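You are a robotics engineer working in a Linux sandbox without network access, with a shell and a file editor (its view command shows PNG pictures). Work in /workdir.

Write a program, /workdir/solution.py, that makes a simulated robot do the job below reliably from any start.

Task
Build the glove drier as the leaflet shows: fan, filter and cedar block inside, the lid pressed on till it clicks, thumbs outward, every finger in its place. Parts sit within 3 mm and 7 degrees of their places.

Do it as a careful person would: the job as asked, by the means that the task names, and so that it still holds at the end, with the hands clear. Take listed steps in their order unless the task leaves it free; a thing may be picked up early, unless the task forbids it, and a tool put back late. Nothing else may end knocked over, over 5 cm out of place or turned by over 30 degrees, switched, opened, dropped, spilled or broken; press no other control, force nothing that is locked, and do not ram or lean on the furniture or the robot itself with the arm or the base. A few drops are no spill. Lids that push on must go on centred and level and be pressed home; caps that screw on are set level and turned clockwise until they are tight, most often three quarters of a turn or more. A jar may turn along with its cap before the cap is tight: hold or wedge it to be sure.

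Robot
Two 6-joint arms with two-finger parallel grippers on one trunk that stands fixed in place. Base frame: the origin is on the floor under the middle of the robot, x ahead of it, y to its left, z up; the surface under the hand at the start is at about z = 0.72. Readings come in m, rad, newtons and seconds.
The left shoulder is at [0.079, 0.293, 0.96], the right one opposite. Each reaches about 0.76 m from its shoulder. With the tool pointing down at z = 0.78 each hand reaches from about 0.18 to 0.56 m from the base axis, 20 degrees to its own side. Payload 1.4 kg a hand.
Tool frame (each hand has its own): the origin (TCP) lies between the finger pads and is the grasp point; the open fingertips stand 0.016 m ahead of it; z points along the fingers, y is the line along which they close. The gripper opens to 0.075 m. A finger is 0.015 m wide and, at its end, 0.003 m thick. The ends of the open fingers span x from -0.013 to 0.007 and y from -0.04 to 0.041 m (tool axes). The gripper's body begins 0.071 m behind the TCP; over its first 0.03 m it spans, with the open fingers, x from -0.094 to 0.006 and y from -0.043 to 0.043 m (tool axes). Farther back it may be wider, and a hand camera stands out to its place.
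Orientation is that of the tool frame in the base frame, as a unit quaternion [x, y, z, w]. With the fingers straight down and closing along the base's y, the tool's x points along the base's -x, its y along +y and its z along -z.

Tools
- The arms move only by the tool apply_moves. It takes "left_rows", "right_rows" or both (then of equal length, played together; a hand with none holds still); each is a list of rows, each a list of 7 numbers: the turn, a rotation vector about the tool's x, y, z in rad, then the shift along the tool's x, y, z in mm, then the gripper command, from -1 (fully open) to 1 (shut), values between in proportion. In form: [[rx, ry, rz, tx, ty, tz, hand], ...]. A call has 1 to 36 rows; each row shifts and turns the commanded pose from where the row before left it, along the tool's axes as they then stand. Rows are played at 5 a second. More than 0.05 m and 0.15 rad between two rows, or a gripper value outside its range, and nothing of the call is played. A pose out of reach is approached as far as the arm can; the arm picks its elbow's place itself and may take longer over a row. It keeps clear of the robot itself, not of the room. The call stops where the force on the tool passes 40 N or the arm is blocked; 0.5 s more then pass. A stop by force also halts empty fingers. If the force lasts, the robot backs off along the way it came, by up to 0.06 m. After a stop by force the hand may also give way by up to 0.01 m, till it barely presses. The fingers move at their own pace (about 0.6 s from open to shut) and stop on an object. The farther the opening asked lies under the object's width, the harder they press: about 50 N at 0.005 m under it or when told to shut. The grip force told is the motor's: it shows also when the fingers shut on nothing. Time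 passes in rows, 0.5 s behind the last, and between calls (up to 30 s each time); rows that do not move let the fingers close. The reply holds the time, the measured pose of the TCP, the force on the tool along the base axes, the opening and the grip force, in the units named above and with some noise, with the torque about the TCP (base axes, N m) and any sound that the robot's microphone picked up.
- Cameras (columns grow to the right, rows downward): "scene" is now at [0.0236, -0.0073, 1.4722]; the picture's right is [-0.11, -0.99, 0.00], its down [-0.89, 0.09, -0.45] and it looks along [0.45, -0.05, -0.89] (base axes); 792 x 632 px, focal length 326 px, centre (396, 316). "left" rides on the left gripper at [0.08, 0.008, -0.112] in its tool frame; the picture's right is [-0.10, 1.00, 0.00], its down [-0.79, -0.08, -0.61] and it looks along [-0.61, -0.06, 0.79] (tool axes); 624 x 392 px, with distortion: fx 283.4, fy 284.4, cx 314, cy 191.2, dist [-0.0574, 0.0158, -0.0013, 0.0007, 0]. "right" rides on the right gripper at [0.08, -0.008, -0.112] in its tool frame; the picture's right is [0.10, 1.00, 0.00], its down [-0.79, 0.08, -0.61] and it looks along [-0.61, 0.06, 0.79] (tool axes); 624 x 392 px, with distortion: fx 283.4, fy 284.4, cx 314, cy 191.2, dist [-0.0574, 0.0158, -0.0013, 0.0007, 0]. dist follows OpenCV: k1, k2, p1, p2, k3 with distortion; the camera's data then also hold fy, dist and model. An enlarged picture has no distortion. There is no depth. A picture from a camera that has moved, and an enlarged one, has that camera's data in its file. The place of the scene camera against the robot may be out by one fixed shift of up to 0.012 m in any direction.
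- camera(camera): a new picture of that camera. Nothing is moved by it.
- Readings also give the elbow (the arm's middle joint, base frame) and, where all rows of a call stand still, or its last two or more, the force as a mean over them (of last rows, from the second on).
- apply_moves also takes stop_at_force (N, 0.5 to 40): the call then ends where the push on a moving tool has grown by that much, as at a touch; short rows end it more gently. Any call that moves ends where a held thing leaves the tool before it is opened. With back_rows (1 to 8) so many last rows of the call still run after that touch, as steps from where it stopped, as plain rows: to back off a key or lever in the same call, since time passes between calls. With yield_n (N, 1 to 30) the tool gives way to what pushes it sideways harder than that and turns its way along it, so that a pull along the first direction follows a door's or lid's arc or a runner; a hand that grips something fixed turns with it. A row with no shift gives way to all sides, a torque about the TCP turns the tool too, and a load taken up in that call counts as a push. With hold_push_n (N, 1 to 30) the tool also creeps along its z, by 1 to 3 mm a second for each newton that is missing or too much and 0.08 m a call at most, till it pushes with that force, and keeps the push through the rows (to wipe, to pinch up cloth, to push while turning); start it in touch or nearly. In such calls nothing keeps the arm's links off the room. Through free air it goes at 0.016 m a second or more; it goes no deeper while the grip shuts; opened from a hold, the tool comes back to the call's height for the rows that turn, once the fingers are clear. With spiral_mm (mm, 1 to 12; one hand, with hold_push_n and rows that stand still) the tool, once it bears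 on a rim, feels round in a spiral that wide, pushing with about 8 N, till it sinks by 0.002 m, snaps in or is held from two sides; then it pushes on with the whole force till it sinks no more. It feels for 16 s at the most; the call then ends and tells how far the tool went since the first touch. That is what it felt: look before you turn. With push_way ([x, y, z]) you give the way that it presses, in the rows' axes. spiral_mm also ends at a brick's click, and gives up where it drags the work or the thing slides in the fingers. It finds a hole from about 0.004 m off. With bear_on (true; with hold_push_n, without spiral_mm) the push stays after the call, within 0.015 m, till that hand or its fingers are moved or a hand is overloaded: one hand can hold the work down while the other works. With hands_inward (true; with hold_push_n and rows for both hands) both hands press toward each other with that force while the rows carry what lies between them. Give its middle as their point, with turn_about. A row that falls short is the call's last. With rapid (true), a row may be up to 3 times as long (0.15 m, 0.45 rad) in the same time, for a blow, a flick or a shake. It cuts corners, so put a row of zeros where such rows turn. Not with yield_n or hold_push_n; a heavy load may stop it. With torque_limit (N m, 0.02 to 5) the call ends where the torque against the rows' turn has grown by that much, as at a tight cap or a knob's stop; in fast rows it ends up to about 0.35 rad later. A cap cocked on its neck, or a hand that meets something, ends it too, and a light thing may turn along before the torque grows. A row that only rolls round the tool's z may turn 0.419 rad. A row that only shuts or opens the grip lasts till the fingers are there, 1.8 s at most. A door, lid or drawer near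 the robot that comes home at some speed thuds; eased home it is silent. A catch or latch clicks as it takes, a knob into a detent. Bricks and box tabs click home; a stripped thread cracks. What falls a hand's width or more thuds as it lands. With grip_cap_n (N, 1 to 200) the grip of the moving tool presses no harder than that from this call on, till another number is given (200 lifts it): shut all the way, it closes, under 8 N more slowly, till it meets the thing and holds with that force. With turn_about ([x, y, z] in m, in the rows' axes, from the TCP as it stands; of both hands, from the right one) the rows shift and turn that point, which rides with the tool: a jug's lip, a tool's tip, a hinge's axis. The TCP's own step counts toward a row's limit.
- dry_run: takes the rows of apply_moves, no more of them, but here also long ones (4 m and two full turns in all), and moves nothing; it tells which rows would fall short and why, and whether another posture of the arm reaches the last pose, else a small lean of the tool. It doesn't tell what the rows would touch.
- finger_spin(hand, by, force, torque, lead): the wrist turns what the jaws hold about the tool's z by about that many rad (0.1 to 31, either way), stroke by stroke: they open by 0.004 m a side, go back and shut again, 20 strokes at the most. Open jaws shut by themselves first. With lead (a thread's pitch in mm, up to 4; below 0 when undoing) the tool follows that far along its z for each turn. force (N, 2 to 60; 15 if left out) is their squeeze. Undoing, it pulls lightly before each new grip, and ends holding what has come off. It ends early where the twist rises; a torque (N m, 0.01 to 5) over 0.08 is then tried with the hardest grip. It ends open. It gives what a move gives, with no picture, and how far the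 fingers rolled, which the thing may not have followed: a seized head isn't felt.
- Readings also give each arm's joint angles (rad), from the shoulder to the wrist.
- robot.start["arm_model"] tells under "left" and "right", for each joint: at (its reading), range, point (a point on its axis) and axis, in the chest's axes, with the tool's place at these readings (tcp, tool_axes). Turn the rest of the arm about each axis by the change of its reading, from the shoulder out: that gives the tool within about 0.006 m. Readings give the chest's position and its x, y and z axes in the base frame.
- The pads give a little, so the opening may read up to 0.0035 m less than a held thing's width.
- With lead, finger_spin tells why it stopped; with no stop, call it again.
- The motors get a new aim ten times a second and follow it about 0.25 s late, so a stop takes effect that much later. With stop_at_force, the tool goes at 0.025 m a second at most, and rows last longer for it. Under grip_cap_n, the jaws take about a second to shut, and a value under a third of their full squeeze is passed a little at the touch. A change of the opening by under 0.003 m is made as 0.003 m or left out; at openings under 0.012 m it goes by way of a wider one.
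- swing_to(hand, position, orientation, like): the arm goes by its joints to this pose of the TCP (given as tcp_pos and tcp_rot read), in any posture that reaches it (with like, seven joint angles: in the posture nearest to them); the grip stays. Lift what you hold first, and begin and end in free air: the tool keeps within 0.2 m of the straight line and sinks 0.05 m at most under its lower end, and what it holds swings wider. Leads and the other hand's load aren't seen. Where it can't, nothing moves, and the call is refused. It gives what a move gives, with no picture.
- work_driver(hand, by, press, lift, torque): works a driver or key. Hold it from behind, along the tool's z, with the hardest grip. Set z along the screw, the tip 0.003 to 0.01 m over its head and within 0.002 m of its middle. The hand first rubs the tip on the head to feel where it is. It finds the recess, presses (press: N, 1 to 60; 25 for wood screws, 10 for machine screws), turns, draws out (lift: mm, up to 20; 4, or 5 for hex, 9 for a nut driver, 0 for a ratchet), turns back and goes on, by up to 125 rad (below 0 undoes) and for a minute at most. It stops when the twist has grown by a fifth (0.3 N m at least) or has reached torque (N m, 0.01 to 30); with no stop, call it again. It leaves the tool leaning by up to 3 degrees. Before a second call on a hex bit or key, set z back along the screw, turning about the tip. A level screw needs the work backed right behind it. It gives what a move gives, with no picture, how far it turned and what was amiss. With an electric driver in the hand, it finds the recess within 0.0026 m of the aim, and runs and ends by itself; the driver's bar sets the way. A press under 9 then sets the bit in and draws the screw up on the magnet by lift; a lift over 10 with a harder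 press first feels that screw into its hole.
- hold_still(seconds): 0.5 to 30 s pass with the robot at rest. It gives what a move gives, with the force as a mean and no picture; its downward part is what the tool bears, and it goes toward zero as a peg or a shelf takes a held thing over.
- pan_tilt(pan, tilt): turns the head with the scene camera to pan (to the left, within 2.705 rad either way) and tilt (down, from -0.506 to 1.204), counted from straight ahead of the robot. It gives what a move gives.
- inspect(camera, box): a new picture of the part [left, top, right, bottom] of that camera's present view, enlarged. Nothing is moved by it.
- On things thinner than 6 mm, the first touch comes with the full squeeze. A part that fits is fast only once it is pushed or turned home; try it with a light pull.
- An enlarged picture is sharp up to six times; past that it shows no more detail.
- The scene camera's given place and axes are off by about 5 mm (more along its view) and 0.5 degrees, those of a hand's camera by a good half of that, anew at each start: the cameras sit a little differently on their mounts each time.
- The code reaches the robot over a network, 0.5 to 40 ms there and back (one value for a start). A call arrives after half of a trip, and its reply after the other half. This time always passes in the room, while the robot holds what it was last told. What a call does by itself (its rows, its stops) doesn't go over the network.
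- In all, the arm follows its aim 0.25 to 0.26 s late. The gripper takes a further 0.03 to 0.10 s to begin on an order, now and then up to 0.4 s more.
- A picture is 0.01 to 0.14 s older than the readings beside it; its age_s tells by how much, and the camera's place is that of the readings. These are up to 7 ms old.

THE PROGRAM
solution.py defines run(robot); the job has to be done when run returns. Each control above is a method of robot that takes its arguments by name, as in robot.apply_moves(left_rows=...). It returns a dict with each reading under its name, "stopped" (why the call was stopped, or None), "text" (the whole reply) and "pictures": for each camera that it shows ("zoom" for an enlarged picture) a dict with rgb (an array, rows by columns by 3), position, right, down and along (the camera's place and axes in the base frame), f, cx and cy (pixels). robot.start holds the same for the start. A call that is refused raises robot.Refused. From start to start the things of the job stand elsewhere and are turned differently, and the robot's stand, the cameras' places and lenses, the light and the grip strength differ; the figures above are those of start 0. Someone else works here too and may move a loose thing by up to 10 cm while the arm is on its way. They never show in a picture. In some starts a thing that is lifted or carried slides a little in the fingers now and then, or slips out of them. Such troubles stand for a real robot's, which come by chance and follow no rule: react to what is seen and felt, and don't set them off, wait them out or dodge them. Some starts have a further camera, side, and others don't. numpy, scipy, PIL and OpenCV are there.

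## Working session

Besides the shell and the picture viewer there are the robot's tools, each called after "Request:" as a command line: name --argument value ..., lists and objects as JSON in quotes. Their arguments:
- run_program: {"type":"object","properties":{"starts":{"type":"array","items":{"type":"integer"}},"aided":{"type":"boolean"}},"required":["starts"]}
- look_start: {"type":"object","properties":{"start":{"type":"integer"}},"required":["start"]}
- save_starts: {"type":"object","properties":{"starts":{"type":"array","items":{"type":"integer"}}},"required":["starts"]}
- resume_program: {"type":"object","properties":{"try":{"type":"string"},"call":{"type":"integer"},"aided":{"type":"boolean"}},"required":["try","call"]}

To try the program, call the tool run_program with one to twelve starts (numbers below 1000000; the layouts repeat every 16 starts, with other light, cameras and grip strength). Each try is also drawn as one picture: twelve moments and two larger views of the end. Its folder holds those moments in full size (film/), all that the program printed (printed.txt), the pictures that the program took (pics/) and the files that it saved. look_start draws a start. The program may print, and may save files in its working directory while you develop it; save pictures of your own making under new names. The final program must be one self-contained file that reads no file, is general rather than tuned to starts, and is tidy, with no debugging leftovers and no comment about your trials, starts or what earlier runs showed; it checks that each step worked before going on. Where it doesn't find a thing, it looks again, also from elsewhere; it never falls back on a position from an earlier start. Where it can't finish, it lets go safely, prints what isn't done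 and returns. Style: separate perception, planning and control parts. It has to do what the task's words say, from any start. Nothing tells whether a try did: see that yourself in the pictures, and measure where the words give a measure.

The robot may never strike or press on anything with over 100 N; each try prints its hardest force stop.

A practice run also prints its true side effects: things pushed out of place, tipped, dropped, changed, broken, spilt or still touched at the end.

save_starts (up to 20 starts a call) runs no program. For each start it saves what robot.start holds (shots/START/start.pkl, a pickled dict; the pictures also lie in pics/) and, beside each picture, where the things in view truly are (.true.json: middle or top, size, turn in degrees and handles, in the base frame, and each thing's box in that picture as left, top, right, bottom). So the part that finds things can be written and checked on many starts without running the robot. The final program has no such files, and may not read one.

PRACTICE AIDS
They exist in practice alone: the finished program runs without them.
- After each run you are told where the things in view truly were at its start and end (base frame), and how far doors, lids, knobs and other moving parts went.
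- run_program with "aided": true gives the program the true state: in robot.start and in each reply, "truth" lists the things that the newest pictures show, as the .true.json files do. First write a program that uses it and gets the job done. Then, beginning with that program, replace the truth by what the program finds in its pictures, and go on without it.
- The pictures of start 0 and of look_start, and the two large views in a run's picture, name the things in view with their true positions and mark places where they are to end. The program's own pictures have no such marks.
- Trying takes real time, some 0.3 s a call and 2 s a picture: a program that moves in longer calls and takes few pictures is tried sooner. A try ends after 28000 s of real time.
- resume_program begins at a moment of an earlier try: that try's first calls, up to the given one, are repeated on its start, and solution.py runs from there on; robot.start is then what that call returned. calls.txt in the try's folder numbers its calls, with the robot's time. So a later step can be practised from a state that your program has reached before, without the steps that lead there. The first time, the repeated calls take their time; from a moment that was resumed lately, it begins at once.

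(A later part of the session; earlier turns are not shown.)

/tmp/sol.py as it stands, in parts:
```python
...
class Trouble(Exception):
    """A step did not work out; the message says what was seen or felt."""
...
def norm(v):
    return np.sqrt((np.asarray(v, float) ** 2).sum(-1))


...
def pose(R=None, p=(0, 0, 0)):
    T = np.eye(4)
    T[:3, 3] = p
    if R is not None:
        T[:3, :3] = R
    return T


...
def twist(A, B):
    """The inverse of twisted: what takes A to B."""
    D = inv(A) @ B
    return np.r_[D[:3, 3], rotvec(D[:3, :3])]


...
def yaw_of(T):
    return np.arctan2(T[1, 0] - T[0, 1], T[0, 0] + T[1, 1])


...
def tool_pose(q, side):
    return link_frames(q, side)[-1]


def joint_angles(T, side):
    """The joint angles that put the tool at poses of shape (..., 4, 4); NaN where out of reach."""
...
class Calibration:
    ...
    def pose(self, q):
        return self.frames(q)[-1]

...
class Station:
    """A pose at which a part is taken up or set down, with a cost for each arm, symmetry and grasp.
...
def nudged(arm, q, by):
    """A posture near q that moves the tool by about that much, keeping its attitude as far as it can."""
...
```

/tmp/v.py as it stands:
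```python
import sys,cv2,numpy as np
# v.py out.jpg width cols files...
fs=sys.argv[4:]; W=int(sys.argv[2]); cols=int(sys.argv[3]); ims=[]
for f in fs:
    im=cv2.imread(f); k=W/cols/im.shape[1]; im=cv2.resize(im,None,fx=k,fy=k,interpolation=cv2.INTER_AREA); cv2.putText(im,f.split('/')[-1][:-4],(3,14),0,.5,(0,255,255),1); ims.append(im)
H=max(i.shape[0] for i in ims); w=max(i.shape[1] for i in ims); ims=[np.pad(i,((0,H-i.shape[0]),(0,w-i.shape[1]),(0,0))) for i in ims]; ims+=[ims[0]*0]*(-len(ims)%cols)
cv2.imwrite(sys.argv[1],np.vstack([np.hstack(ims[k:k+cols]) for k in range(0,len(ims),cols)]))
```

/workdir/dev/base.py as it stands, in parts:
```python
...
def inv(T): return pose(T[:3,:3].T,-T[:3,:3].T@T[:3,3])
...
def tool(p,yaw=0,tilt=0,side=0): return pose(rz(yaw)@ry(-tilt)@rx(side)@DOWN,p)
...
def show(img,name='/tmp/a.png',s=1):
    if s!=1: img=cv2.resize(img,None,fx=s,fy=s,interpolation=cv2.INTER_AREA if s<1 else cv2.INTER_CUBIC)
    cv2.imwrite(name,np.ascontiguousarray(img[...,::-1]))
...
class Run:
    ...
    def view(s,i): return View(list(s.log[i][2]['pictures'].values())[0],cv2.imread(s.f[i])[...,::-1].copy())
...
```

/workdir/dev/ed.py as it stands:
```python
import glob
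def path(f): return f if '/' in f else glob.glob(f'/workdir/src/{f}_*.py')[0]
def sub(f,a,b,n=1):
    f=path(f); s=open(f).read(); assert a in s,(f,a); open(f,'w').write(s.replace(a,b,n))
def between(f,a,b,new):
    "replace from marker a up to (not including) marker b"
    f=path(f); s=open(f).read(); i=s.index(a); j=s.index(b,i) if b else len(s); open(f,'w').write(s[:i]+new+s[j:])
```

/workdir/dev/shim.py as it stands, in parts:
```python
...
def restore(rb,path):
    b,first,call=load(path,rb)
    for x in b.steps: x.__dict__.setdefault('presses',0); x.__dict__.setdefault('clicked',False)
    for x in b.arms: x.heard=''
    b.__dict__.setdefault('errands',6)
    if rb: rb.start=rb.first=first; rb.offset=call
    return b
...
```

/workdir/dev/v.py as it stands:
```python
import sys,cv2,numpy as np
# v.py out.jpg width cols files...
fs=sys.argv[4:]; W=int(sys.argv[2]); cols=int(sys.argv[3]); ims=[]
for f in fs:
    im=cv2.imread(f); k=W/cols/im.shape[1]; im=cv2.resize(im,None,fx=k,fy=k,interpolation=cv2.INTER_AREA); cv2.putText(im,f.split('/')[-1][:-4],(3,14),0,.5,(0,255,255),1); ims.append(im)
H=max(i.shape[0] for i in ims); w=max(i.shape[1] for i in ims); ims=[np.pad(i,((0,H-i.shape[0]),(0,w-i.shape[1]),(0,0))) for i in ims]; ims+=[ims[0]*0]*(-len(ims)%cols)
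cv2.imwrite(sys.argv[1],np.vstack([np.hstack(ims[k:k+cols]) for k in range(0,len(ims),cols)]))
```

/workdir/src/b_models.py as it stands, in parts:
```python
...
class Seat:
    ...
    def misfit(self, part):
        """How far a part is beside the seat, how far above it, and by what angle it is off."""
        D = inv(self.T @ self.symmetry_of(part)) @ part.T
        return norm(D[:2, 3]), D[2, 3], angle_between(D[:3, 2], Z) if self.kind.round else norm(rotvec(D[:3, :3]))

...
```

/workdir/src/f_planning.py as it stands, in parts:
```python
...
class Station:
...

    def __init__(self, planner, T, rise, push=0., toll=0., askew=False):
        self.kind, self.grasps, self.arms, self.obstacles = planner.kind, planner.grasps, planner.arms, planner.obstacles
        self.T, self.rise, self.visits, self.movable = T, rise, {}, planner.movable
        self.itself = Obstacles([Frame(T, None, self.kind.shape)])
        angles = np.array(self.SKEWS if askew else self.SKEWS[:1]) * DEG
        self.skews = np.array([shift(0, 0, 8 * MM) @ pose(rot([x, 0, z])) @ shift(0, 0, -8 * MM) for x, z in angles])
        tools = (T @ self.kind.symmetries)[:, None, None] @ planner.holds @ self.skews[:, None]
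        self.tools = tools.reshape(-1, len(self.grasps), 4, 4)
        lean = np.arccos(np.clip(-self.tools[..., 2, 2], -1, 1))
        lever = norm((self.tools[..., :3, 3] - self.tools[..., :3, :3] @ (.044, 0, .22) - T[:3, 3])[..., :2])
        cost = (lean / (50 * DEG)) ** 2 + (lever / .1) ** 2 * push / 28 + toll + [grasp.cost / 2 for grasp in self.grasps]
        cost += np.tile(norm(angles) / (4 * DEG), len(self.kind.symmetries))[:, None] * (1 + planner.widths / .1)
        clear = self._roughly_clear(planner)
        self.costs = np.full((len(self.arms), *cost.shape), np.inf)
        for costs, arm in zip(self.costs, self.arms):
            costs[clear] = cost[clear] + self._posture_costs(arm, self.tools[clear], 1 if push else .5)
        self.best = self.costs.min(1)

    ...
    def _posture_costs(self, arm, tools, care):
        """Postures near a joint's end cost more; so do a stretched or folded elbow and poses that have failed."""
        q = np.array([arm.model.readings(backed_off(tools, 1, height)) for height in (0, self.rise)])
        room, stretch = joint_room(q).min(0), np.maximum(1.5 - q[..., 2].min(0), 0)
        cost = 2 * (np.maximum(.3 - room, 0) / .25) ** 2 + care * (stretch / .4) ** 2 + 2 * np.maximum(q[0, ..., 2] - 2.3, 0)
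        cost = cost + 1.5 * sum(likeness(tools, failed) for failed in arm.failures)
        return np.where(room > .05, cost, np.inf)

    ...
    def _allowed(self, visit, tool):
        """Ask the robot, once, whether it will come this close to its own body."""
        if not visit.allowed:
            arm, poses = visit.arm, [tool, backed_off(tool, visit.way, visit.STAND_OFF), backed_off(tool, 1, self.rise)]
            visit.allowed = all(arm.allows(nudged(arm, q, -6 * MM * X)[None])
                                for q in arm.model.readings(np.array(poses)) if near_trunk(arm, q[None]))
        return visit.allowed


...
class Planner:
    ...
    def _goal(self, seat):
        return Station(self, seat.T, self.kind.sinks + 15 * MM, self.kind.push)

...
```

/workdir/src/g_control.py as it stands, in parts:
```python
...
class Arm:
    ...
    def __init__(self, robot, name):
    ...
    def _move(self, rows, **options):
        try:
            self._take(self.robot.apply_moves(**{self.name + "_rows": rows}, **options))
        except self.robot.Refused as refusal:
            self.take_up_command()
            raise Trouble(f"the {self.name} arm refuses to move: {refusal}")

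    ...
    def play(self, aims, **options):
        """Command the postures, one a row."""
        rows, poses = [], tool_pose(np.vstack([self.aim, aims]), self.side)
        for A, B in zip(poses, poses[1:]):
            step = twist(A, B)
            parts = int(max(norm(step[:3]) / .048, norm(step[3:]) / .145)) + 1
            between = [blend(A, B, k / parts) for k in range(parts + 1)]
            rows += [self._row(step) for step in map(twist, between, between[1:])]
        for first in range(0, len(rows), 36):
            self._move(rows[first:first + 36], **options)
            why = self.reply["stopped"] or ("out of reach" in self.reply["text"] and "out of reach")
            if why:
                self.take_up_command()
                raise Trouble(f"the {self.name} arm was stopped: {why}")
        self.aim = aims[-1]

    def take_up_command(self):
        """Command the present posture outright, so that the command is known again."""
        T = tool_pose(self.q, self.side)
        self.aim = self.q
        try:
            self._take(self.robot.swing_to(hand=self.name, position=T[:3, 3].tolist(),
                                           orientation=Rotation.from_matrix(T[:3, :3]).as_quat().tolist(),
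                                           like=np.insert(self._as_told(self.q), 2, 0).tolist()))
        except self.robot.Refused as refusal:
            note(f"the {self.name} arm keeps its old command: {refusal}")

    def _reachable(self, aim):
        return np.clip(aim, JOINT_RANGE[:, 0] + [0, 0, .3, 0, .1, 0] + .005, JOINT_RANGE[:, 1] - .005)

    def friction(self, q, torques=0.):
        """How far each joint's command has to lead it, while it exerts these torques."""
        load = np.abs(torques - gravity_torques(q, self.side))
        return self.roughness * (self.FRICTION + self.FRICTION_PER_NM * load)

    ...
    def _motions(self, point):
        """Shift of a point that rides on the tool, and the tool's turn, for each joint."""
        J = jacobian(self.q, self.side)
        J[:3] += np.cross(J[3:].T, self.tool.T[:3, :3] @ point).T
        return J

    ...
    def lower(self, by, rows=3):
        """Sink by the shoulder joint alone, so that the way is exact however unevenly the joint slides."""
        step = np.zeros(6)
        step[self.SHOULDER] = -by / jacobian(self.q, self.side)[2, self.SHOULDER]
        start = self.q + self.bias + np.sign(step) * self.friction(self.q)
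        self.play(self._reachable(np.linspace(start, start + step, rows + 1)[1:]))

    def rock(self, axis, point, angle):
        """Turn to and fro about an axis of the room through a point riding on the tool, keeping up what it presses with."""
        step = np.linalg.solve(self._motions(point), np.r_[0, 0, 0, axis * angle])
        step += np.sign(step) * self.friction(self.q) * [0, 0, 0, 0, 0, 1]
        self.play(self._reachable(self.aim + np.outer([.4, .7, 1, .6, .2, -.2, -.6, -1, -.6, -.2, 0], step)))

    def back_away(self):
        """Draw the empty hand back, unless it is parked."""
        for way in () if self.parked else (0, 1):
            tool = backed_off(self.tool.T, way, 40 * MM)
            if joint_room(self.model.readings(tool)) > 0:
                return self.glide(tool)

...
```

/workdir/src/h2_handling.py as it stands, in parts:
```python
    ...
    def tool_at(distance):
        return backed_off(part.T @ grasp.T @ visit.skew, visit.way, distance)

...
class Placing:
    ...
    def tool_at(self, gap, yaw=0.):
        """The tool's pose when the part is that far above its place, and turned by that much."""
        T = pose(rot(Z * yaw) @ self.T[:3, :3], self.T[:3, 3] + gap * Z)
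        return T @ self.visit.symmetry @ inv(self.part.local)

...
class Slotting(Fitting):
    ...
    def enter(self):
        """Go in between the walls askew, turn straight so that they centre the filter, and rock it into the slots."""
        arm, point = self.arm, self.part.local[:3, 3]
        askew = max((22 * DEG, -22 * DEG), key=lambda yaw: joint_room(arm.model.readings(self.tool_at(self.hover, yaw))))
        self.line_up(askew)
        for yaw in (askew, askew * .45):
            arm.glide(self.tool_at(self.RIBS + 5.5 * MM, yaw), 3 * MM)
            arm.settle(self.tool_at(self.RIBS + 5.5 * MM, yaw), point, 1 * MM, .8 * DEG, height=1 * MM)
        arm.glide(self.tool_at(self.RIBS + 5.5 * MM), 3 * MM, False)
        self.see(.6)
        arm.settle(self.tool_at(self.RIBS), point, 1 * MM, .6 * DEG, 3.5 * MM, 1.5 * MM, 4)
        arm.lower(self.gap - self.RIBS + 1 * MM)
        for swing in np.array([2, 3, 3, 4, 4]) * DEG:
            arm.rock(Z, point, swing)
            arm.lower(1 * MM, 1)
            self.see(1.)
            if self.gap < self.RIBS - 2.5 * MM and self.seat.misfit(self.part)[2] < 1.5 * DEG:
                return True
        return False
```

```bash
cd /workdir && cp -r src /tmp/src_032 && python3 - <<'E'
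import sys; sys.path.insert(0,'dev')
from ed import *
# out of reach by a little
between('g','        for first in range(0, len(rows), 36):','    def take_up_command','''        for first in range(0, len(rows), 36):
            self._move(rows[first:first + 36], **options)
            stopped = self.reply["stopped"]
            if stopped or "out of reach" in self.reply["text"]:
                self.take_up_command()
                if stopped or norm(twist(tool_pose(self.q, self.side), poses[-1])[:3]) > 15 * MM:
                    raise Trouble(f"the {self.name} arm was stopped: {stopped or 'out of reach'}")
                return
        self.aim = aims[-1]

''')
between('g','    def rock(','    def back_away','''    def rock(self, axis, point, angle, middle):
        """Turn to and fro by an angle either side of `middle`, keeping up what the tool presses with.

        The axis is one of the room's and goes through a point riding on the tool.
        """
        step = np.linalg.solve(self._motions(point), np.r_[0, 0, 0, axis])
        swing = step * angle + np.sign(step * angle) * self.friction(self.q) * [0, 0, 0, 0, 0, 1]
        shares = np.array([.4, .7, 1, .6, .2, -.2, -.6, -1, -.6, -.2, 0, .1])
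        self.play(self._reachable(self.aim + step * middle + np.outer(shares, swing)))

''')
between('h2','        for swing in np.array([2, 3, 3, 4, 4]) * DEG:',None,'''        for swing in np.array([2, -3, 3, -4, 4, -3]) * DEG:
            arm.rock(Z, point, swing, yaw_of(self.tool_at(0) @ inv(arm.tool.T)))
            arm.lower(1.5 * MM, 1)
            self.see(1.)
            if self.gap < self.RIBS - 2.5 * MM and self.seat.misfit(self.part)[2] < 1.5 * DEG:
                return True
        return False
''')
# lean at the filter's seat, reach across the body
sub('f','def __init__(self, planner, T, rise, push=0., toll=0., askew=False):','def __init__(self, planner, T, rise, push=0., toll=0., askew=False, easy_lean=50 * DEG):')
sub('f','cost = (lean / (50 * DEG)) ** 2 +','cost = (lean / easy_lean) ** 2 +')
sub('f','return Station(self, seat.T, self.kind.sinks + 15 * MM, self.kind.push)','''easy_lean = (14 if self.kind is FILTER else 50) * DEG
        return Station(self, seat.T, self.kind.sinks + 15 * MM, self.kind.push, easy_lean=easy_lean)''')
sub('f','''"""Postures near a joint's end cost more; so do a stretched or folded elbow and poses that have failed."""''','''"""A joint near its end, a stretched or folded elbow, a reach across the trunk and a pose that has failed cost more."""''')
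sub('f','''        cost = cost + 1.5 * sum(''','''        cost = cost + (np.maximum(-q[0, ..., 0] * arm.side - .9, 0) / .2) ** 2
        cost = cost + 1.5 * sum(''')
sub('f','nudged(arm, q, -6 * MM * X)','nudged(arm, q, (-9 * MM, 0, -3 * MM))')
E
grep -n "def rest" -A3 src/g_control.py; python3 - <<'E'
import sys; sys.path.insert(0,'/workdir/dev')
from dv import *
for side in (1,-1):
    for y in (-.3,-.1,0,.1,.3):
        print(side,y,np.round(joint_angles(pose(DOWNWARD,(.4,y,.78)),side),2))
E
python3 dev/v.py /tmp/a.jpg 1000 1 $(ls runs/032_start74/ov/*s.jpg | tail -1)
```

```text
31:    def rest(self):
32-        """A posture beside the trunk that leaves the whole table in the scene camera's view."""
33-        return np.array([.3 * self.side, -.1, 1.6, 1.45, np.pi / 2, .3 * self.side])
34-
1 -0.3 [-1.     nan   nan   nan  1.57 -1.  ]
1 -0.1 [-0.81   nan   nan   nan  1.57 -0.81]
1 0 [-0.66  1.03  1.08  1.03  1.57 -0.66]
1 0.1 [-0.48  0.81  1.5   0.83  1.57 -0.48]
1 0.3 [0.   0.65 1.79 0.7  1.57 0.  ]
-1 -0.3 [0.   0.65 1.79 0.7  1.57 0.  ]
-1 -0.1 [0.48 0.81 1.5  0.83 1.57 0.48]
-1 0 [0.66 1.03 1.08 1.03 1.57 0.66]
-1 0.1 [0.81  nan  nan  nan 1.57 0.81]
-1 0.3 [1.    nan  nan  nan 1.57 1.  ]
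```

View /tmp/a.jpg

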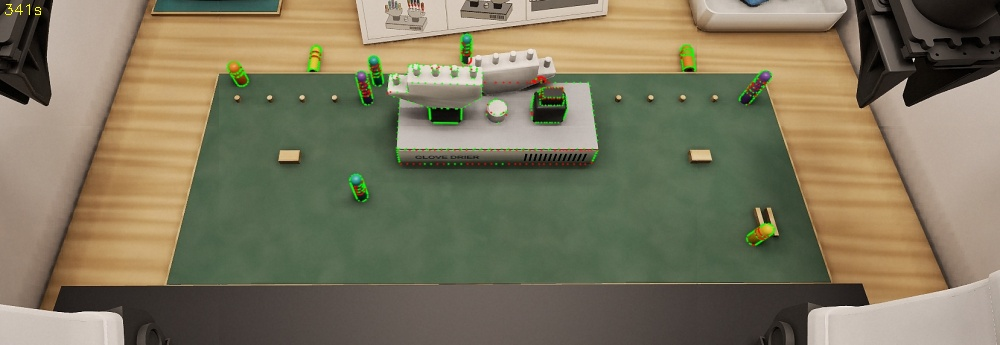

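```bash
cd /workdir && cat dev/o1.py dev/c1.py | cut -c1-250; cat runs/032_start74/ck.txt | tr '\n' ' '; ls runs/032_start74/pics | tail -3; python3 - <<'E'
import sys; sys.path.insert(0,'/workdir/dev')
from shim import *
for r in ('032_start74','032_start67','032_start71','032_start66'):
    a=restore(None,f'runs/{r}/ck_4.pkl').place.overview; b=restore(None,f'runs/{r}/ck_5.pkl').place.overview
    d=(b.small.image.astype(np.float32)-a.small.image); ok=~a.hidden&~b.hidden&~a.beyond
    m=np.abs(d).max(2)[ok]; m2=np.abs(cv2.GaussianBlur(d,(0,0),1)).max(2)[ok]
    print(r,a.small.image.shape,round(a.view.f),np.median(d[ok],0),np.percentile(m,(50,90,95)),np.percentile(m2,(50,90,95)).round(1))
E
```

```text
# replay the overview detection of a snapshot
import sys; sys.path.insert(0,'/workdir/dev')
from shim import *
for d in sys.argv[1:]:
    b=restore(None,f'/workdir/runs/{d}/ck_0.pkl'); w=b.world; o=b.place.overview; w.clutter=[]; old=w.parts
    w.parts=[]; o=Survey(w,o.view,o.hands); o.outline_clutter(); o.find([BASE,LID]); o.find(b.place.missing()); o.outline_clutter()
    print(d,'missing',[k.name for k in b.place.missing()])
    for p in w.parts:
        q=min([x for x in old if x.kind is p.kind]+[Frame(shift(9,9,9),None,p.shape)],key=lambda x:norm(x.middle-p.middle))
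        if p.doubtful or norm(q.middle-p.middle)>.004 or p.kind is PALM: print('  ',p.name,'?'*int(p.doubtful),round(p.merit,2),r1(p.middle),round(np.arccos(p.T[2,2])/DEG),'was',r1(q.middle))
# replay closer looks: c1.py glob...
import sys; sys.path.insert(0,'/workdir/dev')
from shim import *
ims=[]
for f in sorted(sum([glob.glob('/workdir/runs/'+a+'c.pkl') for a in sys.argv[1:]],[])):
    s,wanted=load(f); w=s.world; known=list(w.parts); s.find(wanted); new=[p for p in w.parts if p not in known]
    L=pickle.load(open(f.split('/ov')[0]+'/log.pkl','rb')); tr=L[0][2].get('truth',[]); base=w.all_of(BASE)[0]; o=''
    for p in new:
        c=[t for t in tr if TK[t['name']] is p.kind]; mid=carry(inv(w.mat.T),p.middle)
        M=pose(rot(Z*(tr[0]['yaw']+90)*DEG),np.r_[tr[0]['centre'][:2],.729]); mid=carry(M,mid)
        t=min(c,key=lambda t:norm(t['centre']-mid)); e=mid-t['centre']
        o+=f" {p.name}{'?'*int(p.doubtful)} {p.merit:.2f} tilt {np.arccos(p.T[2,2])/DEG:.0f}"+(f"/{t.get('tilt',0)} e {norm(e)*1e3:.1f}" if norm(e)<.03 else '')+(f" dir {np.arctan2(p.T[1,2],p.T[0,2])/DEG:.0f}" if p.T[2,2]<.5 else '')
    print(f[-14:-12]+'/'+f[-7:-5],o or 'LOST '+wanted[0].name); ims.append(cv2.resize(draw(s.view,w.parts,w.bodies(),most=160),None,fx=.7,fy=.7,interpolation=cv2.INTER_AREA))
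show(sheet(ims[:12],4),'/tmp/a.jpg')
0 56 1 156 2 573 3 630 4 688 5 783 6 841 7 903 958_zoom.png
999_zoom.json
999_zoom.png
032_start74 (631, 1188, 3) 926 [0. 0. 0.] [  2.  29. 103.] [  0.8  28.4 100.1]
032_start67 (631, 1188, 3) 942 [0. 0. 0.] [ 1. 11. 98.] [ 0.6 10.9 89.4]
032_start71 (631, 1188, 3) 945 [0. 0. 0.] [ 1. 11. 99.] [ 0.5 11.2 90.7]
032_start66 (631, 1188, 3) 922 [0. 0. 0.] [  1.  22. 107.] [  0.5  19.7 103.6]
```

```bash
cd /workdir && python3 - <<'E'
import sys; sys.path.insert(0,'/workdir/dev')
from shim import *
ims=[]
for r,k in (('032_start74',6),('032_start71',11)):
    a=restore(None,f'runs/{r}/ck_{k}.pkl').place.overview; b=restore(None,f'runs/{r}/ck_{k+1}.pkl').place.overview
    d=np.abs(cv2.GaussianBlur(b.small.image.astype(np.float32)-a.small.image,(0,0),.7)).max(2)
    im=np.clip(d*8,0,255).astype(np.uint8); im=np.dstack([im,im,np.where(a.hidden|b.hidden,90,im)]); ims.append(im[130:480,60:1130])
show(np.vstack(ims),'/tmp/a.jpg')
E
```

```text
(no output)
```

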